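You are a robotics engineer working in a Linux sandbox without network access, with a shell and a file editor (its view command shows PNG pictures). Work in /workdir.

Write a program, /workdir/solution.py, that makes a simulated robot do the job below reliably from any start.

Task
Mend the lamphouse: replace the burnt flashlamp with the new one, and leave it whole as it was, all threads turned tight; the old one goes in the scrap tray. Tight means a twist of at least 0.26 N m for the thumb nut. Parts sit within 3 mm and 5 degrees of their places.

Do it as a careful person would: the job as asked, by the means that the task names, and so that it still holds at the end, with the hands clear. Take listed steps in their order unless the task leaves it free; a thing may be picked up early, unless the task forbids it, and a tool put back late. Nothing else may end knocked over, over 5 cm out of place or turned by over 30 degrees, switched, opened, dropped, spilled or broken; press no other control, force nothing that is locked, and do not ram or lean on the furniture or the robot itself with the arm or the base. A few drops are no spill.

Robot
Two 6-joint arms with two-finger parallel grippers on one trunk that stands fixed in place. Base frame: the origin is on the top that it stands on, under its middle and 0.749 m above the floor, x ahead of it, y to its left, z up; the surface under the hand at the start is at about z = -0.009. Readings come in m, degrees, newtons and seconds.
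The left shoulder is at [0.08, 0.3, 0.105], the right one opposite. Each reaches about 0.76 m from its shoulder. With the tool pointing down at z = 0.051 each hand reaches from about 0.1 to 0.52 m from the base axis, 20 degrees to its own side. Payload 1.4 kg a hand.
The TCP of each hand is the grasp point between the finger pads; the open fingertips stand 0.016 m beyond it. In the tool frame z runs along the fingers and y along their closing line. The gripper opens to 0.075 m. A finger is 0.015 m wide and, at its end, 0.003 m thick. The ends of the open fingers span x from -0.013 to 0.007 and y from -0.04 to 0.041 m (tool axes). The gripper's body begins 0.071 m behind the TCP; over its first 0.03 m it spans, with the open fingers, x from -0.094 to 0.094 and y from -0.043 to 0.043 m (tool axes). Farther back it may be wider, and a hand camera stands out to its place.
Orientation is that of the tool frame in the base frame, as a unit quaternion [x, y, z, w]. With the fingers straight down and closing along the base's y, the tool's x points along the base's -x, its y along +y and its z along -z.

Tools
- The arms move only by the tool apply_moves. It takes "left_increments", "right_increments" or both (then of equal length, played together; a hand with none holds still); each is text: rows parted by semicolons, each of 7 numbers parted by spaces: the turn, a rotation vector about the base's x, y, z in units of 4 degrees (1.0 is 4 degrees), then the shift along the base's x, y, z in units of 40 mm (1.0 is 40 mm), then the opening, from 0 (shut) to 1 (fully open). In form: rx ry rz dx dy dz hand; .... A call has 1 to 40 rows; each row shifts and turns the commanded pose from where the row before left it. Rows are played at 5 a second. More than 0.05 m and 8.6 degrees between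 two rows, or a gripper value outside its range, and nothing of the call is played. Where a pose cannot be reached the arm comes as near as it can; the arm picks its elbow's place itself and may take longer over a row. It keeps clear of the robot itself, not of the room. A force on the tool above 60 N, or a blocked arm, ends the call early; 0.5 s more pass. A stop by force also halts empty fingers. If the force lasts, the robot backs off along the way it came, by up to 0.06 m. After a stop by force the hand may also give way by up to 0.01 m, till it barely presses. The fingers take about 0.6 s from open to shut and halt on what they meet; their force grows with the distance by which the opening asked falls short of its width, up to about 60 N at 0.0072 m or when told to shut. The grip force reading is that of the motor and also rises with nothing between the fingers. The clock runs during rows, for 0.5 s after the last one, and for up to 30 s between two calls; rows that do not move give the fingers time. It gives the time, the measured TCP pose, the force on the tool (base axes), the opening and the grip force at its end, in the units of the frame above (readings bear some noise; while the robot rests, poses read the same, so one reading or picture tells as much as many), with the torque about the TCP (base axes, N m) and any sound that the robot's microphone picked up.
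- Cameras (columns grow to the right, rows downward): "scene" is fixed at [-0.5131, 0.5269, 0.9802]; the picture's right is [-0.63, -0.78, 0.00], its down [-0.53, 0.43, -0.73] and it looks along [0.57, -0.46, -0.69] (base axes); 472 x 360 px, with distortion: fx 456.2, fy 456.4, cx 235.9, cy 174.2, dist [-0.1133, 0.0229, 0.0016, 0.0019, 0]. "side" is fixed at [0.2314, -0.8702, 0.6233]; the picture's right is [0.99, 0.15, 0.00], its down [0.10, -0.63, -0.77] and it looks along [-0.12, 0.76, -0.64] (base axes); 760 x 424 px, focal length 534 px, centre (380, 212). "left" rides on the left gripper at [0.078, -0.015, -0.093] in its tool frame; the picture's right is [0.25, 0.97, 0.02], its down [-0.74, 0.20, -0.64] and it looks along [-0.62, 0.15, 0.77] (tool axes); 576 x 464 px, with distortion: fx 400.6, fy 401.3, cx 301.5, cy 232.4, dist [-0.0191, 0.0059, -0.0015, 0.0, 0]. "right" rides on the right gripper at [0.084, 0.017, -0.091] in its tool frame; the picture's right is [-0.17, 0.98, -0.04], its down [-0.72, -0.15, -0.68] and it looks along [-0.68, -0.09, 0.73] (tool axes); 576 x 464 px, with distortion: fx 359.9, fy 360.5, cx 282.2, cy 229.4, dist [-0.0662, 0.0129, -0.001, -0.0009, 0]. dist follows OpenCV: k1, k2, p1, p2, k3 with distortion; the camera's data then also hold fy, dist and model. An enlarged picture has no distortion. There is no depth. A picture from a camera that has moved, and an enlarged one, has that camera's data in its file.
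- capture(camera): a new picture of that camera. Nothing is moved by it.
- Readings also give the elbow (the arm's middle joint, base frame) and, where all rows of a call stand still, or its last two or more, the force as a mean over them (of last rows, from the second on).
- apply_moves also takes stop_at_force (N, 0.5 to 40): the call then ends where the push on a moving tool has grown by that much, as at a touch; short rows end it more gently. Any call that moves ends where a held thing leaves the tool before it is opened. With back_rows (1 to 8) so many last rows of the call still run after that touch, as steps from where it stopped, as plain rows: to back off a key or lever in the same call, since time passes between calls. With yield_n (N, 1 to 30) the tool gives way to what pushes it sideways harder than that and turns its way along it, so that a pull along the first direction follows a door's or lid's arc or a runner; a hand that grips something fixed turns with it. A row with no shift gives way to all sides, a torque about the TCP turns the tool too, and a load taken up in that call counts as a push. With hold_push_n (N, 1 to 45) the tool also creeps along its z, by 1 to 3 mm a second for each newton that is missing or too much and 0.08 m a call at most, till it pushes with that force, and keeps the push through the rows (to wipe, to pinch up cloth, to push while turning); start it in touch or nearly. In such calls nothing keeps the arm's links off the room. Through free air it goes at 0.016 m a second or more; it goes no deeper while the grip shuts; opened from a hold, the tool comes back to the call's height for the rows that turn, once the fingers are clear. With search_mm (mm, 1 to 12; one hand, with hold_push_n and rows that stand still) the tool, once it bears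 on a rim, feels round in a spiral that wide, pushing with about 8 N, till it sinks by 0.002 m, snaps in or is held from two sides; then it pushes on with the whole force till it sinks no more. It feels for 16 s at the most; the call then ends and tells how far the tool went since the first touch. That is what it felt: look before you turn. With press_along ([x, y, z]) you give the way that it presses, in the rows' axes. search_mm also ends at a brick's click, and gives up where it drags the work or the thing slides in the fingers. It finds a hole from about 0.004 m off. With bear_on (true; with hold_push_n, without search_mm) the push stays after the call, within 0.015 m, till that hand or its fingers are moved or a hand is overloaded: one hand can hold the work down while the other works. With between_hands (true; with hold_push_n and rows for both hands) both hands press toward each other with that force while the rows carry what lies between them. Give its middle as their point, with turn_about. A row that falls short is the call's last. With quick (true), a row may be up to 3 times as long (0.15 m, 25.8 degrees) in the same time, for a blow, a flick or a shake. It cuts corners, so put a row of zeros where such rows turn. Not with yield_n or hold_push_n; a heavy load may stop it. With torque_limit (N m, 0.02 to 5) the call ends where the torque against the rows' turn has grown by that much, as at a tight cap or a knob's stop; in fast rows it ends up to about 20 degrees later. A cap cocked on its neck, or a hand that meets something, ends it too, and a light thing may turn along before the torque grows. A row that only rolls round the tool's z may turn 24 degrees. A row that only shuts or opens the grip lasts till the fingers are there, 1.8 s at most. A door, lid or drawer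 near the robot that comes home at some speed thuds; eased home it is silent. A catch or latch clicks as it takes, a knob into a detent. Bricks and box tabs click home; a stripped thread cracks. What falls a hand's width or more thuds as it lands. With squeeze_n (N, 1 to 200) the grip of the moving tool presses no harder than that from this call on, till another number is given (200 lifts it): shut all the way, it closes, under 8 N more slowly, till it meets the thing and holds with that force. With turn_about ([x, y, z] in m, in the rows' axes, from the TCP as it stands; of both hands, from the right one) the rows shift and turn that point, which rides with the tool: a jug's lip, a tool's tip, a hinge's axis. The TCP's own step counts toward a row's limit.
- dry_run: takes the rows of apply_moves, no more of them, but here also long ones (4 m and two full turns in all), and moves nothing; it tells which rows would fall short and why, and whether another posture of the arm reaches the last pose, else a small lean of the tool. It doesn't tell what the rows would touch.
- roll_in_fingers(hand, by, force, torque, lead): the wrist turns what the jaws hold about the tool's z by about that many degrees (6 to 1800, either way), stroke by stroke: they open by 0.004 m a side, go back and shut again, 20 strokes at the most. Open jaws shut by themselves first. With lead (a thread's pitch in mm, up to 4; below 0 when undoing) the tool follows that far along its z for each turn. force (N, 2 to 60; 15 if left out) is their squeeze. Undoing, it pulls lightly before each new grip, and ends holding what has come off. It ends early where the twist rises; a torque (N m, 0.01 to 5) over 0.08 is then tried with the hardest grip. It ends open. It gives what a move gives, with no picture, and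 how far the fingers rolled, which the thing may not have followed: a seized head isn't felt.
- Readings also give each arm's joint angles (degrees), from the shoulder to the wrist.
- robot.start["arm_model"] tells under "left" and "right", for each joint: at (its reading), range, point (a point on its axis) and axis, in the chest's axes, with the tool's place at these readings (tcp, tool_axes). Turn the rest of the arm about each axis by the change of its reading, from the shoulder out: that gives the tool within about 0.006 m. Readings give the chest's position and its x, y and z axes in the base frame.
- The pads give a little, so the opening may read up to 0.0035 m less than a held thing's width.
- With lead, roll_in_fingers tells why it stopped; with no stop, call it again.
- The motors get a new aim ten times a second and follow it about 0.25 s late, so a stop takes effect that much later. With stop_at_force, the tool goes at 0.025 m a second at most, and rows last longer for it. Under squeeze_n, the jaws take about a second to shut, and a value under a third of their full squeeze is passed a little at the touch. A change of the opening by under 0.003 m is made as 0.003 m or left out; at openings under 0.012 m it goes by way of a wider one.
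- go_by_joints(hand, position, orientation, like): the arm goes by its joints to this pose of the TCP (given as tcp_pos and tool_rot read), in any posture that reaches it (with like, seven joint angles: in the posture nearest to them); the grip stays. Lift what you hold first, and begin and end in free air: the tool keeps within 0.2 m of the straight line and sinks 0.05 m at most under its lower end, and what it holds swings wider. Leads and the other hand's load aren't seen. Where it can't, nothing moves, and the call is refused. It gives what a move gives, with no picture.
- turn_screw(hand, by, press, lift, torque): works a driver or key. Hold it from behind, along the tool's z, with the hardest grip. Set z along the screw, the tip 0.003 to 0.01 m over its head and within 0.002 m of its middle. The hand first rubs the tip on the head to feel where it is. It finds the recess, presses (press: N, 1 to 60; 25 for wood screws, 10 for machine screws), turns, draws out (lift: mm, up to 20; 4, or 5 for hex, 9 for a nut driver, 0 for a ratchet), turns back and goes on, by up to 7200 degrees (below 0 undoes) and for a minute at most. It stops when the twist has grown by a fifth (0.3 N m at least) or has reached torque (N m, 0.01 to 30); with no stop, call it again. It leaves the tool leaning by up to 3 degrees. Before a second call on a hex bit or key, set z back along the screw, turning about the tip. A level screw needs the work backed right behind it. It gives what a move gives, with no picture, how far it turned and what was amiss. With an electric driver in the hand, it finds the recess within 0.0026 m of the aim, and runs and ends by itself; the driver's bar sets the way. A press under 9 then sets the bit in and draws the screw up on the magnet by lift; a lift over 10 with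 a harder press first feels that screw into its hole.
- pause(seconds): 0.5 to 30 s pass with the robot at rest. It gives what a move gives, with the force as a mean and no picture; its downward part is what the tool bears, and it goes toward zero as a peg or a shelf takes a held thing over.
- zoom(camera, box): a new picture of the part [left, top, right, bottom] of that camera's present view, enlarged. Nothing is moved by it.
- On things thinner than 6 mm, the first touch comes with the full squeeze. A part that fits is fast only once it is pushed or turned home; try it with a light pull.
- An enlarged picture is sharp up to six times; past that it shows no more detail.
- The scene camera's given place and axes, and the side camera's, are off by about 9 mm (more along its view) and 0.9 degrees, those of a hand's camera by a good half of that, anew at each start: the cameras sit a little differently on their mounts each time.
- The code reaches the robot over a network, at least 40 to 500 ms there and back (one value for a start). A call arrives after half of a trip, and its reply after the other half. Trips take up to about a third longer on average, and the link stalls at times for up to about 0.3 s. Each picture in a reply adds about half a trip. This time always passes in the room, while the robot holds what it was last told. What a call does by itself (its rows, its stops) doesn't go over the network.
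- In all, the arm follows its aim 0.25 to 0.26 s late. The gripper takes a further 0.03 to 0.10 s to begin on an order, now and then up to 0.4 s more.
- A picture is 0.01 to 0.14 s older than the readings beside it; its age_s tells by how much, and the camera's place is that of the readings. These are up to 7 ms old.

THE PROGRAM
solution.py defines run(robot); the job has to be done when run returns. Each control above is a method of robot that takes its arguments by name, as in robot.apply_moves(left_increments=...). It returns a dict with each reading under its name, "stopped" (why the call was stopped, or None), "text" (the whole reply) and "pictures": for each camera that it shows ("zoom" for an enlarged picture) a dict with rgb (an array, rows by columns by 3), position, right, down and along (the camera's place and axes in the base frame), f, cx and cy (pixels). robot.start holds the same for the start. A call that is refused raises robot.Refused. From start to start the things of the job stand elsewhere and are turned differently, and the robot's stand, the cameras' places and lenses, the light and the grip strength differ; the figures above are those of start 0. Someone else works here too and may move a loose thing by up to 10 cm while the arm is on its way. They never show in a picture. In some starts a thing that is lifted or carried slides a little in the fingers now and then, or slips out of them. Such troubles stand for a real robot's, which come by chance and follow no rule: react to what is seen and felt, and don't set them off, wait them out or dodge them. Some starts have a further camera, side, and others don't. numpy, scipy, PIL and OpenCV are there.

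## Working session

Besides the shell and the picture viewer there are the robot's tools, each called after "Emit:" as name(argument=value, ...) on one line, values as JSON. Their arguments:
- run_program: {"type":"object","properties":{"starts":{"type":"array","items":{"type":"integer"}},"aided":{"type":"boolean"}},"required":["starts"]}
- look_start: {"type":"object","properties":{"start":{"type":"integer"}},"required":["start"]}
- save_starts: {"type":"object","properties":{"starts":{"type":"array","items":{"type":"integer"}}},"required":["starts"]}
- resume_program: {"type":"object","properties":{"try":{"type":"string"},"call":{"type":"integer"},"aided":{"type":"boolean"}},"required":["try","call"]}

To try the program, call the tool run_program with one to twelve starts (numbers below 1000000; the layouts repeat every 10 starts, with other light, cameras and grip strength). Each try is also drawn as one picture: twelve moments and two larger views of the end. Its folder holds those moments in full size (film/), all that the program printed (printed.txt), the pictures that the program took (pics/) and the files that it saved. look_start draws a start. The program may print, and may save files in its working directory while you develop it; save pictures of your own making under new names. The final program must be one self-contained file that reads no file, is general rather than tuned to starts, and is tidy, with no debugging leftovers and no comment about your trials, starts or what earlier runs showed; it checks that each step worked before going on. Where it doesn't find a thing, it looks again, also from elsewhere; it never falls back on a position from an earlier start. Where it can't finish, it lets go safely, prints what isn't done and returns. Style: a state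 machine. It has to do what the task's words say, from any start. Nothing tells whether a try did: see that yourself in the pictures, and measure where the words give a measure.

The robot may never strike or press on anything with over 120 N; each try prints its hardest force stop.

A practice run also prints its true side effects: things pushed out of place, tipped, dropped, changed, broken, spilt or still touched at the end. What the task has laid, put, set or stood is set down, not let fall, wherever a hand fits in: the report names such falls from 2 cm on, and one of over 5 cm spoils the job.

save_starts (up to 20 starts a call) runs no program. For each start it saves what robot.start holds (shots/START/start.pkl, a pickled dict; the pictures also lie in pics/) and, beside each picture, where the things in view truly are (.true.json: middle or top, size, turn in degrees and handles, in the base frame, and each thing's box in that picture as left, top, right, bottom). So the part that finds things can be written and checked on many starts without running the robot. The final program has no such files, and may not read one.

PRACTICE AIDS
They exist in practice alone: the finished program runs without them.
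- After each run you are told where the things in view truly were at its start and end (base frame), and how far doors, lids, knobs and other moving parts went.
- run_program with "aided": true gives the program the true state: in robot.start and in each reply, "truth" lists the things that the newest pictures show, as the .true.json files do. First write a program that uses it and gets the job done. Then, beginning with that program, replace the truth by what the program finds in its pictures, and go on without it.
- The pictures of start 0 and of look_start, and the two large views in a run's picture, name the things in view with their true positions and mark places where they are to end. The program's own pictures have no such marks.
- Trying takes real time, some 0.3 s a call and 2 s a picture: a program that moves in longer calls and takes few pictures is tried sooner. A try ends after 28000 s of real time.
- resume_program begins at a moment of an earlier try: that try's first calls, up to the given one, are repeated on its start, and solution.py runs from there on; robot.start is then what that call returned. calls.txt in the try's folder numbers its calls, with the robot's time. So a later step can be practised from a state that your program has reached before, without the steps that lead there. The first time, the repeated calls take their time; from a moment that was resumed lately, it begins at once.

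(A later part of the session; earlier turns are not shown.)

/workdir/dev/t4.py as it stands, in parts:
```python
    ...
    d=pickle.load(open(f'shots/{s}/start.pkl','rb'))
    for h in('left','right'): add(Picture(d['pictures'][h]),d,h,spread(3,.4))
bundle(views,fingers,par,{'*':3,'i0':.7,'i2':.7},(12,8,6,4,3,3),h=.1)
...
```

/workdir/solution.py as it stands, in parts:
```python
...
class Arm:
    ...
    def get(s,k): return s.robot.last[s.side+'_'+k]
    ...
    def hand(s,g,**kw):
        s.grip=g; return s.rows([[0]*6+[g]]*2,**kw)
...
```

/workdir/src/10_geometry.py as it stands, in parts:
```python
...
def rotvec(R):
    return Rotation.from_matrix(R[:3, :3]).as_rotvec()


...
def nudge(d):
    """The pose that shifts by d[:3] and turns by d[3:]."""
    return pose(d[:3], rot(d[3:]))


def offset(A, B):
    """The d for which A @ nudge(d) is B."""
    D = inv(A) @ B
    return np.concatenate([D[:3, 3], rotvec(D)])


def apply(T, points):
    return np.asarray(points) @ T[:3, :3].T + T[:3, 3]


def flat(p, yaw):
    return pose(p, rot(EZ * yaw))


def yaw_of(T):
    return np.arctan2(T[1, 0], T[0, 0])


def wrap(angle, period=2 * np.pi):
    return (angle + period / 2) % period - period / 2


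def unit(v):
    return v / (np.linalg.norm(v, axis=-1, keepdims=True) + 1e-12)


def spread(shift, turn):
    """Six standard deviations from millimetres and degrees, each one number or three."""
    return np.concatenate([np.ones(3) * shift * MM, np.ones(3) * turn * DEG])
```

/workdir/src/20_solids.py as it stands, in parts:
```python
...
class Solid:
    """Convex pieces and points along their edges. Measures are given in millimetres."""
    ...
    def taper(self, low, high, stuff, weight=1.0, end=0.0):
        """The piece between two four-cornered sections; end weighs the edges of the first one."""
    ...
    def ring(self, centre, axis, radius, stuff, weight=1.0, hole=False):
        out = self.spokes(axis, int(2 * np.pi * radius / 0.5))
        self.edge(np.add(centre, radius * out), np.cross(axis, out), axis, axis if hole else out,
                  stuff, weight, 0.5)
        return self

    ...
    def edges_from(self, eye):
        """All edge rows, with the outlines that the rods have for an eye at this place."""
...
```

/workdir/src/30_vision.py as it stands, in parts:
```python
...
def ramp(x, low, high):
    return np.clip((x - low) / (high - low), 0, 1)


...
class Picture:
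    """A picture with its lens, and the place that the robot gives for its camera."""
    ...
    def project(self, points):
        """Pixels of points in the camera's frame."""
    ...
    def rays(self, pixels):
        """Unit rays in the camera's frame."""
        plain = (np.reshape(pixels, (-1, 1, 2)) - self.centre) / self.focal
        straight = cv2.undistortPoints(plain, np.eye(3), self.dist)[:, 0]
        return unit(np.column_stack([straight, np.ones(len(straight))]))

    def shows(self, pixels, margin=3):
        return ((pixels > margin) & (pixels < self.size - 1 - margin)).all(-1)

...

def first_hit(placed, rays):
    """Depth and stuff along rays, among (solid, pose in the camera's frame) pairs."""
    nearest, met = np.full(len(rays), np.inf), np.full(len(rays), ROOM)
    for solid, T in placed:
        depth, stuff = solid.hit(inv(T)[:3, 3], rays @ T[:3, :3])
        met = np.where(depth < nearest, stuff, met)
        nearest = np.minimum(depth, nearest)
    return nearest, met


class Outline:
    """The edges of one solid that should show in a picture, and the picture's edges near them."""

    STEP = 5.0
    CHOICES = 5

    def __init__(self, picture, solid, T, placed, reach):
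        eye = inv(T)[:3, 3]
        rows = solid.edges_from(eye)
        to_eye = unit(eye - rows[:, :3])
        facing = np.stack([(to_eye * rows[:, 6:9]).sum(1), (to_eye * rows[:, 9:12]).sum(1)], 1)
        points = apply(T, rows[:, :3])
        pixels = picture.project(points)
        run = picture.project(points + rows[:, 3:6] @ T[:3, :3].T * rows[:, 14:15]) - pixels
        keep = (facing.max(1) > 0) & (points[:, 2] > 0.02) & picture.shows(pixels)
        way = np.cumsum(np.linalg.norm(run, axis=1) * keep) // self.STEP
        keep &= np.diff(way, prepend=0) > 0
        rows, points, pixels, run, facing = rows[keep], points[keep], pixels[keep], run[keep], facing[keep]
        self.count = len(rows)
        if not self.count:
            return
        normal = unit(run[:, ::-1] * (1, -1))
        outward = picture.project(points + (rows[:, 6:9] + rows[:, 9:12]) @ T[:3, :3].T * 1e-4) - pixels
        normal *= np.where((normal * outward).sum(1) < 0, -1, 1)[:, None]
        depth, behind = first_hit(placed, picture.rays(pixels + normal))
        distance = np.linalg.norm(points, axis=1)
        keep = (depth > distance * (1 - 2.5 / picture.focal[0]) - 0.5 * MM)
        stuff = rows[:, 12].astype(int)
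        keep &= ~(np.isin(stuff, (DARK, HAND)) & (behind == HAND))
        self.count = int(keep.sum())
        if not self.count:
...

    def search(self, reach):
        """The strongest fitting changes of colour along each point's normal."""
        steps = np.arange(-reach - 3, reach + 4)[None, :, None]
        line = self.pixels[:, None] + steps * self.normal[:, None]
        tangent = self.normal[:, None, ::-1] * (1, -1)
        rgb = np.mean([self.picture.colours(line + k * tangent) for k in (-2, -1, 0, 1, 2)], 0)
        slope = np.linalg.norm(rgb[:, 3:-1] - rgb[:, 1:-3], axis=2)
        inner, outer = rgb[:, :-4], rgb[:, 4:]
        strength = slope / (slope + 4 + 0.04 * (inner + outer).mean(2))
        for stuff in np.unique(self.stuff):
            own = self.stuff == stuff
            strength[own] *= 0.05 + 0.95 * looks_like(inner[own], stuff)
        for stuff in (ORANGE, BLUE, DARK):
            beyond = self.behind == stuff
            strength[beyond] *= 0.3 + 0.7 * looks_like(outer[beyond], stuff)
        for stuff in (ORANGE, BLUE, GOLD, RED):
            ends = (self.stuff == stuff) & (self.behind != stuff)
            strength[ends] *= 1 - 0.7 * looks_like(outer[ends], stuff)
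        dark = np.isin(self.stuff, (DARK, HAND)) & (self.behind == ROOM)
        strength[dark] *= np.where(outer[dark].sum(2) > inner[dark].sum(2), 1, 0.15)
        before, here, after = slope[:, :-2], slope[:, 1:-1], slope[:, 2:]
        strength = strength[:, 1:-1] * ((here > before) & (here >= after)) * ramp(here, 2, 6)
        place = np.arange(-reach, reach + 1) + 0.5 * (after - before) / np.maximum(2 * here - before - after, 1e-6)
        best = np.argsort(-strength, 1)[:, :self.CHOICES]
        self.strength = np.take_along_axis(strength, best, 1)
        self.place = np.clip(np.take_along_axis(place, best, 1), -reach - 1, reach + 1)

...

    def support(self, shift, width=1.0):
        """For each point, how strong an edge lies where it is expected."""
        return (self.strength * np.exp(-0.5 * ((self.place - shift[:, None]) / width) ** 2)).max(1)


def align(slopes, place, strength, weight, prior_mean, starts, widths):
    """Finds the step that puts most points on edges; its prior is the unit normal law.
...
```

```bash
cd /workdir
python3 - <<'E'
p='/workdir/src/30_vision.py'; s=open(p).read()
a=s.index('def first_hit'); b=s.index('    def search(self')
s=s[:a]+'''def first_hit(placed, rays):
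    """Depth and stuff along rays, among pairs of a solid and its map into the camera's frame."""
    nearest, met = np.full(len(rays), np.inf), np.full(len(rays), ROOM)
    for solid, T in placed:
        back = np.linalg.inv(T)
        depth, stuff = solid.hit(back[:3, 3], rays @ back[:3, :3].T)
        met = np.where(depth < nearest, stuff, met)
        nearest = np.minimum(depth, nearest)
    return nearest, met


class Outline:
    """The edge points of one solid that should show in a picture, and the picture's edges near them."""

    STEP = 5.0
    CHOICES = 5

    def __init__(self, picture, solid, T, placed, reach=None):
        eye = np.linalg.inv(T)[:3, 3]
        rows = solid.edges_from(eye)
        to_eye = unit(eye - rows[:, :3])
        facing = np.stack([(to_eye * rows[:, 6:9]).sum(1), (to_eye * rows[:, 9:12]).sum(1)], 1)
        points = apply(T, rows[:, :3])
        pixels = picture.project(points)
        run = picture.project(points + rows[:, 3:6] @ T[:3, :3].T * rows[:, 14:15]) - pixels
        keep = (facing.max(1) > 0) & (points[:, 2] > 0.02) & picture.shows(pixels)
        way = np.cumsum(np.linalg.norm(run, axis=1) * keep) // self.STEP
        keep &= np.diff(way, prepend=0) > 0
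        rows, points, pixels, run, facing = rows[keep], points[keep], pixels[keep], run[keep], facing[keep]
        self.count = len(rows)
        if not self.count:
            return
        normal = unit(run[:, ::-1] * (1, -1))
        outward = picture.project(points + (rows[:, 6:9] + rows[:, 9:12]) @ T[:3, :3].T * 1e-4) - pixels
        normal *= np.where((normal * outward).sum(1) < 0, -1, 1)[:, None]
        depth, behind = first_hit(placed, picture.rays(pixels + normal))
        distance = np.linalg.norm(points, axis=1)
        stuff = rows[:, 12].astype(int)
        keep = depth > distance * (1 - 2.5 / picture.focal[0]) - 0.5 * MM
        keep &= ~(np.isin(stuff, (DARK, HAND)) & (behind == HAND))
        self.count = int(keep.sum())
        if not self.count:
            return
        self.picture, self.local, self.points = picture, rows[keep, :3], points[keep]
        self.pixels, self.normal, self.stuff, self.edge = pixels[keep], normal[keep], stuff[keep], rows[keep, 15]
        self.behind = np.where(facing[keep].min(1) > 0, self.stuff, behind[keep])
        _, edge, members = np.unique(self.edge, return_inverse=True, return_counts=True)
        self.weight = rows[keep, 13] * np.where(self.behind == self.stuff, 0.4, 1.0) / (1 + members[edge] / 15)
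        self.blur = np.hypot(0.7, 0.15 * MM * picture.focal[0] / np.median(distance))
        if reach:
            self.search(reach)

'''+s[b:]
s=s.replace('''    def support(self''','''    def slopes(self, changes):
        """How the points move along their normals with each change (3 x 4 x n) of the solid's map."""
        lens = np.stack([((self.picture.project(self.points + 1e-5 * axis) - self.pixels) * self.normal).sum(1)
                         for axis in np.eye(3)], 1) / 1e-5
        local = np.column_stack([self.local, np.ones(self.count)])
        return (lens[:, :, None] * local[:, None]).reshape(-1, 12) @ changes.reshape(12, -1)

    def support(self''')
s=s.replace('''        steps = np.arange(-reach - 3''','''        reach = int(np.ceil(reach))
        steps = np.arange(-reach - 3''')
open(p,'w').write(s)
E
cat > src/25_shapes.py <<'E'
# Measures of the lamphouse at scale 1, in metres. A part's frame lies under its middle, x along its
# length; the lamp's lies on its axis.
STUD_X = 0.085
STUD_TOP = 0.081
HOOD_Z = 0.034
PLATE_Z = 0.062
NUT_Z = 0.070
PITCH = 0.001
TIP = 0.016


def body_shape():
    body = Solid().box((-115, 115), (-45, 45), (0, 11.5), DARK, foot=0.3)
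    body.box((-100, 100), (-26, 26), (11.5, 33.8), METAL)
    for x in (-85, 85):
        body.rod((x, 0, 34), (x, 0, 81), 2.6, METAL, rims=(0, 1))
    return body


def hood_shape():
    return Solid().box((-71, 71), (-17, 17), (0, 28), GOLD, foot=0.3)


def plate_shape():
    plate = Solid().box((-100, 100), (-21.9, 21.9), (0.4, 8), ORANGE, foot=1)
    for y in (-13.5, -4.5, 4.5, 13.5):
        plate.box((-45, 45), (y - 1.3, y + 1.3), (8, 17.9), ORANGE, 0.5)
    return plate


def nut_shape():
    nut = Solid().rod((0, 0, 5.3), (0, 0, 16), 13.65, DARK).rod((0, 0, 0), (0, 0, 5.3), 8, DARK, rims=(0.5, 0))
    return nut.ring((0, 0, 16), EZ, 3.1, DARK, hole=True)


def finger_shape(gap):
    """Both fingers and the rail above them, in the tool's frame."""
    sections = [(16, 7.4, -2.5, -0.83, 1.65, 0), (14, 7.7, -5.8, -0.83, 2.08, 0),
                (-11, 8.5, -27.3, -0.2, 6.32, 0.44), (-51.2, 9.6, -64.3, 2.92, 22.94, 1.43)]
    fingers, half = Solid(), gap / 2 / MM
    for side in (-1, 1):
        end, tip, waist, root = [[(front, side * (half + inner), z), (front - bevel, side * (half + outer), z),
                                  (back, side * (half + outer), z), (back, side * (half + inner), z)]
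                                 for z, front, back, inner, outer, bevel in sections]
        fingers.taper(end, tip, HAND, end=1).taper(tip, waist, HAND).taper(waist, root, HAND, 0.5)
        fingers.box((-105, 10.6), (side * half, side * (half + 24)), (-61, -51), HAND, 0)
    return fingers.box((-95, 9), (-45, 45), (-80, -55), HAND, 0)


E
cat > src/40_belief.py <<'E'
# ----------------------------------------------------------------------------- what the robot believes

class Belief:
    """One Kalman filter over the errors of arms and cameras, the parts' scale and the things' poses."""

    def __init__(self):
        self.x, self.P = np.zeros(0), np.zeros((0, 0))
        self.random = np.random.default_rng(0)
        self.scale_slot = self.add([0.06])
        self.table_slot = self.add([0.008])

    def add(self, sigma):
        slot = slice(len(self.x), len(self.x) + len(sigma))
        self.x, self.P = np.pad(self.x, (0, len(sigma))), np.pad(self.P, (0, len(sigma)))
        self.loosen(slot, sigma)
        return slot

    def loosen(self, slot, sigma, keep=1.0):
        """Keeps that share of what is known of a slot, and adds doubt."""
        self.x[slot] *= keep
        self.P[slot] *= keep
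        self.P[:, slot] *= keep
        self.P[slot, slot] += np.diag(np.square(sigma))

    def scale(self, x=None):
        return 1 + (self.x if x is None else x)[self.scale_slot][0]

    def pose(self, x=None):
        """The frame of the table's top."""
        return pose(EZ * ((self.x if x is None else x)[self.table_slot][0] - 0.007))

    def match(self, picture, camera, things, screens):
        """Fits the things' edges to a picture. Nothing is believed until the Match is accepted."""
        def seen(x, which):
            back = inv(camera.pose(x))
            return np.array([back @ thing.placed(x) for thing in which])

        def outlines(x):
            placed = list(zip([thing.solid for thing in things + screens], seen(x, things + screens)))
            return [Outline(picture, solid, T, placed) for solid, T in placed[:len(things)]]

        root = np.linalg.cholesky(self.P + 1e-14 * np.eye(len(self.x)))
        z, reach, changes = np.zeros(len(self.x)), None, None
        for _ in range(7):
            x = self.x + root @ z
            lines = outlines(x)
            shown = [k for k, line in enumerate(lines) if line.count]
            if sum(line.count for line in lines) < 12:
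                return Match(self, things, lines)
            if changes is None or reach > 8:
                changes = (np.stack([seen(x + 1e-3 * way, things) for way in root.T], -1)
                           - seen(x, things)[..., None])[:, :3] / 1e-3
            slopes = np.vstack([lines[k].slopes(changes[k]) for k in shown])
            blur = np.mean([lines[k].blur for k in shown])
            if reach is None:
                reach = np.clip(2.5 * np.percentile(np.linalg.norm(slopes, axis=1), 75), 6 * blur, 80)
            for k in shown:
                lines[k].search(max(reach, 3 * blur))
            place, strength, weight = [np.concatenate([getattr(lines[k], name) for k in shown])
                                       for name in ("place", "strength", "weight")]
            ways = np.linalg.eigh(slopes.T @ slopes)[1][:, -6 * len(shown):]
            slopes = slopes @ ways
            starts = self.random.normal(size=(int(2 * reach) if reach > 4 * blur else 0, ways.shape[1]))
            starts *= np.minimum(1.2, 0.4 * reach / np.sqrt(np.square(starts @ slopes.T).mean(1)))[:, None]
            step, _, trust = align(slopes, place, strength, weight, -z @ ways,
                                   np.vstack([np.zeros(ways.shape[1]), starts]),
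                                   np.geomspace(max(reach / 4, blur), max(reach / 25, blur), 14))
            z = z + ways @ step
            if reach < 3 * blur:
                break
            reach /= 2.2
        x = self.x + root @ z
        known = ways @ ((slopes.T * (0.5 * trust / blur ** 2)) @ slopes) @ ways.T
        return Match(self, things, outlines(x), x, root @ np.linalg.solve(np.eye(len(z)) + known, root.T),
                     np.linalg.norm(z))


class Match:
    """A fit to one picture: the belief it leads to, and the share of expected edges that were found."""

    def __init__(self, belief, things, lines, x=None, P=None, surprise=0.0):
        self.belief, self.lines, self.x, self.P, self.surprise = belief, lines, x, P, surprise
        self.expected, self.found = dict.fromkeys(things, 0.0), dict.fromkeys(things, 0.0)
        for thing, line in zip(things, lines):
            if line.count and x is not None:
                line.search(3 * line.blur)
                self.expected[thing] = line.weight.sum()
                self.found[thing] = line.weight @ ramp(line.support(np.zeros(line.count), line.blur), 0.1, 0.3)

    def share(self, *things):
        things = things or self.found
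        return sum(self.found[thing] for thing in things) / (sum(self.expected[thing] for thing in things) + 1e-9)

    def accept(self, least=0.55):
        good = self.share() >= least and self.surprise < 7
        if good:
            self.belief.x, self.belief.P = self.x, (self.P + self.P.T) / 2
        return good


class Thing:
    """A solid whose pose is known against a parent: the table, another thing or a hand."""

    def __init__(self, belief, name, solid, scaled=True):
        self.belief, self.name, self.solid, self.scaled = belief, name, solid, scaled
        self.parent, self.base = None, np.eye(4)
        self.slot = belief.add(spread(1, 1))

    def put(self, parent, base, sigma):
        """Against another thing, base is given at scale 1."""
        self.parent, self.base = parent, base
        self.belief.loosen(self.slot, sigma, keep=0)

    def pose(self, x=None):
        x = self.belief.x if x is None else x
        base = self.base.copy()
        if isinstance(self.parent, Thing) and self.parent.scaled:
            base[:3, 3] *= self.belief.scale(x)
        return self.parent.pose(x) @ base @ nudge(x[self.slot])

    def placed(self, x=None):
        """The map from the solid's own measures into the room."""
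        scale = self.belief.scale(x) if self.scaled else 1.0
        return self.pose(x) * (scale, scale, scale, 1)

    def doubt(self, shift, turn):
        self.belief.loosen(self.slot, spread(shift, turn))


class Camera:
    """A camera on an arm or in the room, whose given place is a little off."""

    def __init__(self, robot, belief, name, arm=None):
        self.robot, self.belief, self.name, self.arm = robot, belief, name, arm
        self.lens = self.capture()
        self.mount = inv(arm.read_pose(arm.q)) @ self.lens.given if arm else self.lens.given
        self.slot = belief.add(spread((4, 4, 6), 0.3) if arm else spread((7, 7, 12), 0.7))

    def pose(self, x=None):
        x = self.belief.x if x is None else x
        return (self.arm.pose(x) @ inv(Arm.TO_FINGERS) if self.arm else np.eye(4)) @ self.mount @ nudge(x[self.slot])

    def capture(self):
        return Picture(self.robot.capture(camera=self.name)["pictures"][self.name])

    def look(self, points=None, most=6.0):
        """A new picture, enlarged around these points of the room if there are any."""
        if points is None:
            picture = self.capture()
        else:
            size = self.lens.size
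            pixels = np.clip(self.lens.project(apply(inv(self.pose()), points)), 0, size)
            half = size / 2 * np.clip(((np.ptp(pixels, axis=0) + 24) / size).max(), 1 / most, 0.9)
            middle = np.clip((pixels.min(0) + pixels.max(0)) / 2, half, size - half)
            box = [int(v) for v in (*(middle - half), *(middle + half))]
            picture = Picture(self.robot.zoom(camera=self.name, box=box)["pictures"]["zoom"])
        if self.arm:
            self.arm.note(picture.given @ inv(self.mount))
        return picture


E
cat > src/50_arm.py <<'E'
# ----------------------------------------------------------------------------- the arms

OPEN = 0.075


class Trouble(Exception):
    """A step did not work out."""


def downward(p, yaw, lean=0.0):
    """A tool pose that points down, its camera toward yaw; lean tips the hand toward the camera."""
    return pose(p, rot(EZ * yaw) @ rot(EY * lean) @ rot(EX * np.pi))


def between(A, B, shift=0.02, turn=7 * DEG):
    """Poses along the straight way from A to B, without A."""
    d = offset(A, B)
    count = int(max(1, np.ceil(np.linalg.norm(d[:3]) / shift), np.ceil(np.linalg.norm(d[3:]) / turn)))
    return [A @ nudge(d * (k + 1) / count) for k in range(count)]


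class Arm:
    """One arm. A read pose is what its motors tell; pose() is where the fingers are believed to be."""

    TO_FINGERS = pose((0, 0.0005, -0.0034))
    SLACK = np.array([0.18, 0, 0, 0.05, 0.08, 0.05]) * DEG
    PLAY = np.array([0.12, 0.06, 0.06, 0.12, 0.12, 0.12]) * DEG

    def __init__(self, robot, belief, side):
        self.robot, self.belief, self.side, self.name = robot, belief, side, side + " hand"
        model = robot.start["arm_model"][side]
        self.joints = [k for k, axis in enumerate(model["axis"]) if np.any(axis)]
        chest = np.array(robot.start["chest position"]).round(3)
        self.axes = unit(np.array(model["axis"])[self.joints])
        self.points = np.array(model["point"])[self.joints] + chest
        self.rest = np.array(model["at"])[self.joints] * DEG
        self.limits = np.array(model["range"])[self.joints] * DEG
        self.tool = pose(model["tcp"] + chest, Rotation.from_matrix(np.array(model["tool_axes"]).T).as_matrix())
        self.base = self.points[0] * (1, 1, 0)
        self.zero_slot = belief.add(np.array([1.5, 1, 1, 2, 2, 2]) * DEG)
        self.gain_slot = belief.add([0.005, 0.015, 0.015, 0.015, 0.008, 0.003])
        self.slack_slot = belief.add(np.array([0.06, 0.03, 0.03, 0.07, 0.07, 0.07]) * DEG)
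        self.base_slot = belief.add(spread((1, 1, 3), 0.15))
        self.tool_slot = belief.add(spread(1, 0.15))
        self.play_slot = belief.add(self.PLAY)
        self.wobble_slot = belief.add(spread(0.25, 0.06))
        self.q, self.heading, self.held = self.rest.copy(), np.zeros(6), None
        self.take(robot.start)
        self.command, self.asked, self.adrift = self.read_pose(self.q), self.gap, False
        self.camera = Camera(robot, belief, side, self)

    def links(self, q):
        """How each link has moved from its place in the arm's model."""
        T, moved = np.eye(4), []
        for axis, point, angle in zip(self.axes, self.points, q - self.rest):
            R = rot(axis * angle)
            T = T @ pose(point - R @ point, R)
            moved.append(T)
        return np.array(moved)

    def read_pose(self, q):
        return self.links(q)[-1] @ self.tool

    def pose(self, x=None, q=None):
        x, q = self.belief.x if x is None else x, self.q if q is None else q
        true = (q + x[self.zero_slot] + x[self.gain_slot] * (q - self.rest) + x[self.play_slot]
                - (self.SLACK + x[self.slack_slot]) * self.heading)
        return (pose(self.base) @ nudge(x[self.base_slot]) @ pose(-self.base) @ self.read_pose(true)
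                @ self.TO_FINGERS @ nudge(x[self.tool_slot] + x[self.wobble_slot]))

    placed = pose

    def solve(self, target, q=None, read=False):
        """The joint readings that bring the fingers to a pose, or None."""
        if q is None:
            way = target[:3, 3] - self.base
            bearing, sense = np.arctan2(way[1], way[0]), self.axes[0, 2]
            q = np.array([sense * bearing, 0.2, 1.7, 1.2, np.pi / 2, -sense * wrap(yaw_of(target) - bearing - np.pi)])
        for _ in range(20):
            links = self.links(q)
            T = links[-1] @ self.tool if read else self.pose(q=q)
            miss = np.concatenate([target[:3, 3] - T[:3, 3], rotvec(target[:3, :3] @ T[:3, :3].T)])
            if np.abs(miss).max() < 2e-5:
                return q
            axes = np.einsum("kij,kj->ki", links[:, :3, :3], self.axes)
            points = np.einsum("kij,kj->ki", links[:, :3, :3], self.points) + links[:, :3, 3]
            step = np.linalg.lstsq(np.hstack([np.cross(axes, T[:3, 3] - points), axes]).T, miss, rcond=1e-4)[0]
            q = q + step / max(1, np.abs(step).max() / 0.5)
        return None

    def leeway(self, q):
        """The angle that is left to the nearest joint limit."""
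        return -np.inf if q is None else min((q - self.limits[:, 0]).min(), (self.limits[:, 1] - q).min())

    def note(self, read):
        self.passes(self.solve(read, self.q, read=True))

    def passes(self, q):
        self.heading = np.clip(self.heading + (q - self.q) / (0.2 * DEG), -1, 1)
        self.q = q

    def take(self, reply, lead_in=None):
        """Takes in the readings of a reply; lead_in is the way that the joints last went."""
        def reading(name):
            return reply[f"{self.side}_{name}"]

        rough = np.array(reading("joint angles"))[self.joints] * DEG
        q = self.solve(pose(reading("tcp_pos"), Rotation.from_quat(reading("tool_rot")).as_matrix()), rough, read=True)
        q = rough if q is None else q
        keep = 0.9 * np.exp(-np.abs(q - self.q).max() / (25 * DEG))
        self.belief.loosen(self.play_slot, self.PLAY * np.sqrt(1 - keep ** 2), keep)
        self.belief.loosen(self.wobble_slot, spread(0.25, 0.06) * np.sqrt(1 - keep ** 2), keep)
        self.belief.loosen(self.zero_slot, np.full(6, 0.005 * DEG))
        if lead_in is not None:
            self.q = q - lead_in
        self.passes(q)
        self.gap, self.grip_force = reading("finger_gap"), reading("grasp_force")
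        self.force = np.array(reply.get(f"{self.side}_mean force", reading("force")))
        self.torque = np.array(reading("ft_torque"))
        self.solid = finger_shape(self.gap)

    def rows(self, steps):
        """The text for steps of (read pose, opening), from the commanded pose on."""
        rows, last = [], self.command
        for T, gap in steps:
            turn, shift = rotvec(T[:3, :3] @ last[:3, :3].T) / (4 * DEG), (T[:3, 3] - last[:3, 3]) / 0.04
            rows.append(" ".join(f"{v:.5f}" for v in (*turn, *shift, np.clip(gap / OPEN, 0, 1))))
            last = T
        return {f"{self.side}_increments": "; ".join(rows)}

    def play(self, steps, **options):
        """Plays steps of (read pose, opening). Tells why the robot stopped, or None."""
        for first in range(0, len(steps), 40):
            some = steps[first:first + 40]
            reply = self.robot.apply_moves(**self.rows(some), **options)
            self.take(reply)
            self.command, self.asked = some[-1]
            if reply["stopped"] or any("out of reach" in key for key in reply):
                self.command, self.adrift = self.read_pose(self.q), True
                return reply["stopped"] or "out of reach"
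        return None

    def refuses(self, path):
        """Whether the robot would fall short anywhere along a path of joint angles."""
        some = path[::-1][::len(path) // 40 + 1][::-1]
        reply = self.robot.dry_run(**self.rows([(self.read_pose(q), self.asked) for q in some]))
        return any("fall short" in key for key in reply)

    def reaim(self):
        """In free air: makes the commanded pose known again after a stopped call."""
        angles = np.zeros(7)
        angles[self.joints] = self.q / DEG
        here = self.read_pose(self.q)
        try:
            self.take(self.robot.go_by_joints(hand=self.side, position=here[:3, 3].tolist(), like=angles.tolist(),
                                              orientation=Rotation.from_matrix(here[:3, :3]).as_quat().tolist()))
            self.adrift = False
        except self.robot.Refused:
            pass
        self.command = here

    def trace(self, poses, q=None):
        """Joint angles along poses of the fingers, or None where the arm can't follow."""
        path, q = [], self.q if q is None else q
        for T in poses:
            q = self.solve(T, q)
            if self.leeway(q) < 0.8 * DEG:
                return None
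            path.append(q)
        return path

    def follow(self, path, rest=1, **options):
        return self.play([(self.read_pose(q), self.asked) for q in list(path) + rest * [path[-1]]], **options)

    def move(self, target, pace=0.015, **options):
        """Goes straight to a pose, by pace metres a row."""
        path = self.trace(between(self.pose(), target, pace))
        if path is None:
            raise Trouble(f"the {self.name} can't reach")
        return self.follow(path, **options)

    def settle(self, target, within=0.5 * MM, tries=5):
        """In free air: creeps on against the joints' friction till the fingers are at the target."""
        for _ in range(tries):
            miss = offset(self.pose(), target)
            q = self.solve(target, self.q)
            if q is None or max(np.linalg.norm(miss[:3]), 0.06 * np.linalg.norm(miss[3:])) < within:
                return
            aim = self.solve(self.command, self.q, read=True) + 0.8 * (q - self.q)
            aim = np.clip(q + np.clip(aim - q, -1.5 * DEG, 1.5 * DEG), *(self.limits + (0.6 * DEG, -0.6 * DEG)).T)
            self.follow([aim])

    def grip(self, gap, **options):
        self.play([(self.command, gap)] * 2, **options)


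E
cat > dev/hooks.py <<'E'
# ---- dev hooks
import pickle as _pk, time as _tm, os as _os, zlib as _zl, base64 as _b64
np.set_printoptions(precision=2,suppress=True,linewidth=200)
LOG=[]; DBG=open('dbg.txt','w'); NCALL=[0]; T0=_tm.time()
def dbg(*a):
    print(f'[{NCALL[0]}]',*a,file=DBG,flush=True)
class Rec:
    def __init__(s,robot):
        s.r=robot; s.start=robot.start; s.Refused=robot.Refused; s.last=dict(robot.start); LOG.append(('start',{},dict(robot.start)))
    def __getattr__(s,name):
        if name.startswith('__'): raise AttributeError(name)
        def f(**kw):
            try: r=getattr(s.r,name)(**kw)
            except s.Refused as e:
                NCALL[0]+=1; dbg('REFUSED',name,e); LOG.append((name,kw,{'refused':str(e)})); raise
            NCALL[0]+=1; LOG.append((name,kw,r)); s.last.update(r)
            odd={k:v for k,v in r.items() if not k.startswith(('left_','right_','chest','truth','text','pictures','time_s','taken')) and v and 'joints allow' not in k}
            if odd: dbg(name,str(odd)[:230])
            return r
        return f
def dump(): _pk.dump(LOG,open('log.pkl','wb')); dbg('real s',int(_tm.time()-T0))
def truth(robot,name): return [t for t in robot.last.get('truth',[]) if t['name']==name]
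_match=Belief.match
def _m(self,picture,camera,things,screens):
    m=_match(self,picture,camera,things,screens)
    im=np.clip(picture.rgb,0,255).astype(np.uint8).copy()
    for o in m.lines:
        if not o.count or m.x is None: continue
        for p,v in zip(o.pixels,o.support(np.zeros(o.count),o.blur)):
            cv2.circle(im,tuple(int(round(x*8)) for x in p),6,(0,255,0) if v>0.2 else (255,0,255),-1,cv2.LINE_AA,3)
    tag=' '.join(f'{t.name}={m.share(t):.2f}/{m.expected[t]:.0f}' for t in things)
    d=np.zeros(6) if m.x is None else offset(inv(things[0].pose())@camera.pose()@pose((0,0,.13)),inv(things[0].pose(m.x))@camera.pose(m.x)@pose((0,0,.13)))/spread(1,1)
    dbg(f'  fit {camera.name} {m.share():.2f} z={m.surprise:.1f} d={np.linalg.norm(d[:3]):.1f}mm/{np.linalg.norm(d[3:]):.1f} |',tag)
    cv2.putText(im,f'{NCALL[0]} {tag}',(3,12),0,0.4,(255,255,0),1)
    k=0
    while _os.path.exists(f'o{NCALL[0]:04d}_{k}.jpg'): k+=1
    cv2.imwrite(f'o{NCALL[0]:04d}_{k}.jpg',im[:,:,::-1])
    return m
Belief.match=_m
def show(a,tag): dbg(tag,a.robot.last['time_s'],'lag',offset(a.read_pose(a.q),a.command)/spread(1,1),'F',a.force,'M',a.torque,'gap %.1f'%(a.gap*1000),a.grip_force,'q',(a.q/DEG).round(0))
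class _P(_pk.Pickler):
    def persistent_id(s,o):
        if isinstance(o,Rec): return 'robot'
        if isinstance(o,type) and globals().get(o.__name__) is o and o.__module__==Belief.__module__: return o.__name__
def save_state(obj): _P(open(f'state{NCALL[0]}.pkl','wb')).dump(obj); dbg('SAVED')
def load_state(robot,blob):
    import io
    class U(_pk.Unpickler):
        def persistent_load(s,k): return robot if k=='robot' else globals()[k]
    return U(io.BytesIO(_zl.decompress(_b64.b64decode(blob)))).load()
E
cat > dev/build.py <<'E'
import sys,glob,zlib,base64,re
s=''.join(open(f).read() for f in sorted(glob.glob('/workdir/src/*.py')))
for f in sys.argv[1:]:
    if f.endswith('.pkl'): s+='\nBLOB=%r\nNCALL[0]=%s\n'%(base64.b64encode(zlib.compress(open(f,'rb').read())),re.search(r'state(\d+)',f).group(1))
    else: s+='\n'+open(f).read()
open('/workdir/solution.py','w').write(s.rstrip()+'\n'); compile(s,'solution.py','exec')
E
cat > dev/e4.py <<'E'
def run(robot):
    robot=Rec(robot)
    try: exp(robot)
    finally: dump()
def exp(robot):
    B=Belief(); b=truth(robot,'lamphouse body')[0]
    a=Arm(robot,B,'left')
    body,hood,plate=Thing(B,'body',body_shape()),Thing(B,'hood',hood_shape()),Thing(B,'plate',plate_shape())
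    nuts=[Thing(B,'nut%d'%k,nut_shape()) for k in (0,1)]
    body.put(B,flat([*b['centre'][:2],0],b['yaw']*DEG),spread((5,5,.1),(.05,.05,2)))
    hood.put(body,pose(EZ*HOOD_Z),spread((.5,.5,.1),(.1,.1,.3))); plate.put(body,pose(EZ*PLATE_Z),spread((.3,.3,.1),(.1,.1,.2)))
    for n,s in zip(nuts,(-1,1)): n.put(body,pose((s*STUD_X,0,NUT_Z+.0007)),spread((.1,.1,.8),.2))
    house=[body,hood,plate]+nuts
    def look(things=None):
        things=things or house
        return B.match(a.camera.look(),a.camera,list(things),[a]+[t for t in house if t not in things]).accept()
    def tr(): robot.capture(camera='side'); dbg('TRUE',[(t['centre'],t['yaw'],t['tilt']) for t in truth(robot,'thumb nut')+truth(robot,'lamphouse body')])
    a.move(downward((.24,.33,.14),np.pi))
    for g in (OPEN,0):
        a.grip(g); B.match(a.camera.look(),a.camera,[a],[]).accept()
    a.grip(OPEN)
    for d,dy in ((.08,0),(.0,60),(.04,-30)):
        a.move(downward(apply(body.pose(),(-d,0,.15)),yaw_of(body.pose())+np.pi+dy*DEG),.025); look()
    dbg('scale',B.scale(),b['size'][0]/.23,'table',B.pose()[2,3],body.pose()[:3,3]*1000)
    s=B.scale()
    for n,spot in zip(nuts,((.26,.36),(.26,.43))):
        p=n.pose()[:3,3]+EZ*(TIP+.003); w=.0273*s
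        way=a.base-p; mid=np.arctan2(way[1],way[0]); half=105*DEG
        a.asked=w+.016
        a.move(downward(p+EZ*.04,mid),.025); look()
        T=downward(p+EZ*.025,mid-half); a.move(T); a.settle(T); look()
        p=n.pose()[:3,3]+EZ*(TIP+.003); T=downward(p,mid-half); a.move(T,.008); look(); show(a,'at'); dbg('nut in hand',offset(a.pose(),n.pose()@pose(R=rot(EX*np.pi)))[:3]*1000)
        N=10; turned=0
        for k in range(24):
            rise=2*half/(2*np.pi)*PITCH*s
            fw=a.trace([downward(p+EZ*rise*i/N,mid-half+2*half*i/N) for i in range(N+1)]); g=0 if k==0 else w-.005
            a.play([(a.read_pose(fw[0]),a.asked)]+[(a.read_pose(q),g) for q in fw+[fw[-1]]],quick=True); turned+=2*half/DEG; p=p+EZ*rise
            show(a,'stroke %d turned %d'%(k,turned))
            if k%4==0: tr()
            if turned>5*360:
                z0=a.pose()[2,3]; a.move(downward(p+EZ*.007,mid+half),.004,rest=3); show(a,'pull rise %.1f'%((a.pose()[2,3]-z0)*1000))
                n.doubt((.1,.1,3),.3); B.loosen(a.wobble_slot,spread(1,.3)); look(); h=B.x[n.slot][2]; dbg('nut',B.x[n.slot]/spread(1,1),'in hand',(inv(a.pose())@n.pose())[:3,3]*1000)
                if h+.0007>turned/360*PITCH*s+.0035: break
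                a.move(downward(p,mid+half))
            bk=a.trace([downward(p,mid+half-2*half*i/N) for i in range(N+1)])
            a.play([(a.command,w+.014)]+[(a.read_pose(q),w+.014) for q in bk],quick=True)
        tr(); a.move(downward(p+EZ*.03,mid+half),.005,stop_at_force=8); a.camera.look(); tr()
        house.remove(n)
        a.move(downward(p+EZ*.045,mid)); a.move(downward((.23,.25,.13),160*DEG)); a.move(downward((*spot,.13),200*DEG))
        T=downward((*spot,B.pose()[2,3]+TIP+.003),200*DEG); a.move(pose(EZ*.01)@T); a.move(pose(-EZ*.003)@T,.003,rest=3); show(a,'down'); dbg('above',(a.pose()[2,3]-T[2,3])*1000)
        a.grip(.05); a.move(downward((*spot,.13),200*DEG)); a.camera.look(); a.move(downward((.23,.25,.13),160*DEG))
        save_state((B,a,body,hood,plate,nuts))
E
python3 dev/build.py dev/hooks.py dev/e4.py
```

```text
(no output)
```

Emit:
run_program(starts=[5], aided=true)

```text
start 5: the program crashed; ended at 352 s after 183 calls; force stops 0; side effects: none; picture: runs/007_start5/film.png
truly, at the start (base frame, m): lamphouse body middle [0.186, 0.088, 0.034], turned -91.0 degrees; new flashlamp middle [0.187, 0.361, 0.015], turned 99.0 degrees; reflector hood middle [0.186, 0.088, 0.041], turned -91.0 degrees; clamp plate middle [0.186, 0.089, 0.063], turned -91.0 degrees; thumb nut middle [0.188, 0.169, 0.069], turned -91.0 degrees; thumb nut middle [0.185, 0.008, 0.07], turned 151.0 degrees; scrap top [0.206, -0.189, 0.0], turned -92.0 degrees; lamp cradle middle [0.187, 0.361, 0.005], turned -81.0 degrees; scrap tray middle [0.206, -0.189, 0.01], turned -92.0 degrees; leaflet middle [0.378, 0.084, 0.128], turned -92.0 degrees; leaflet middle [0.579, 0.13, 0.128], turned 88.0 degrees; white tray middle [0.765, -0.458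, 0.011], turned 88.0 degrees
truly, at the end (base frame, m): lamphouse body middle [0.184, 0.088, 0.034], turned -92.0 degrees; new flashlamp middle [0.187, 0.361, 0.015], turned 99.0 degrees; reflector hood middle [0.184, 0.088, 0.041], turned -92.0 degrees; clamp plate middle [0.185, 0.089, 0.063], turned -92.0 degrees; thumb nut middle [0.27, 0.36, 0.003], turned 17.0 degrees; thumb nut middle [0.197, -0.04, 0.003], turned -8.0 degrees; scrap top [0.206, -0.189, 0.0], turned -92.0 degrees; leaflet middle [0.378, 0.084, 0.128], turned -92.0 degrees; scrap tray middle [0.206, -0.189, 0.01], turned -92.0 degrees; lamp cradle middle [0.187, 0.361, 0.005], turned -81.0 degrees; white tray middle [0.765, -0.458, 0.011], turned 88.0 degrees; leaflet middle [0.579, 0.13, 0.128], turned 88.0 degrees
Traceback (most recent call last):
  File "solution.py", line 820, in run
    try: exp(robot)
         ~~~^^^^^^^
  File "solution.py", line 864, in exp
    tr(); a.move(downward(p+EZ*.03,mid+half),.005,stop_at_force=8); a.camera.look(); tr()
          ~~~~~~^^^^^^^^^^^^^^^^^^^^^^^^^^^^^^^^^^^^^^^^^^^^^^^^^^
  File "solution.py", line 748, in move
    raise Trouble(f"the {self.name} can't reach")
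<run_path>.Trouble: the left hand can't reach
```

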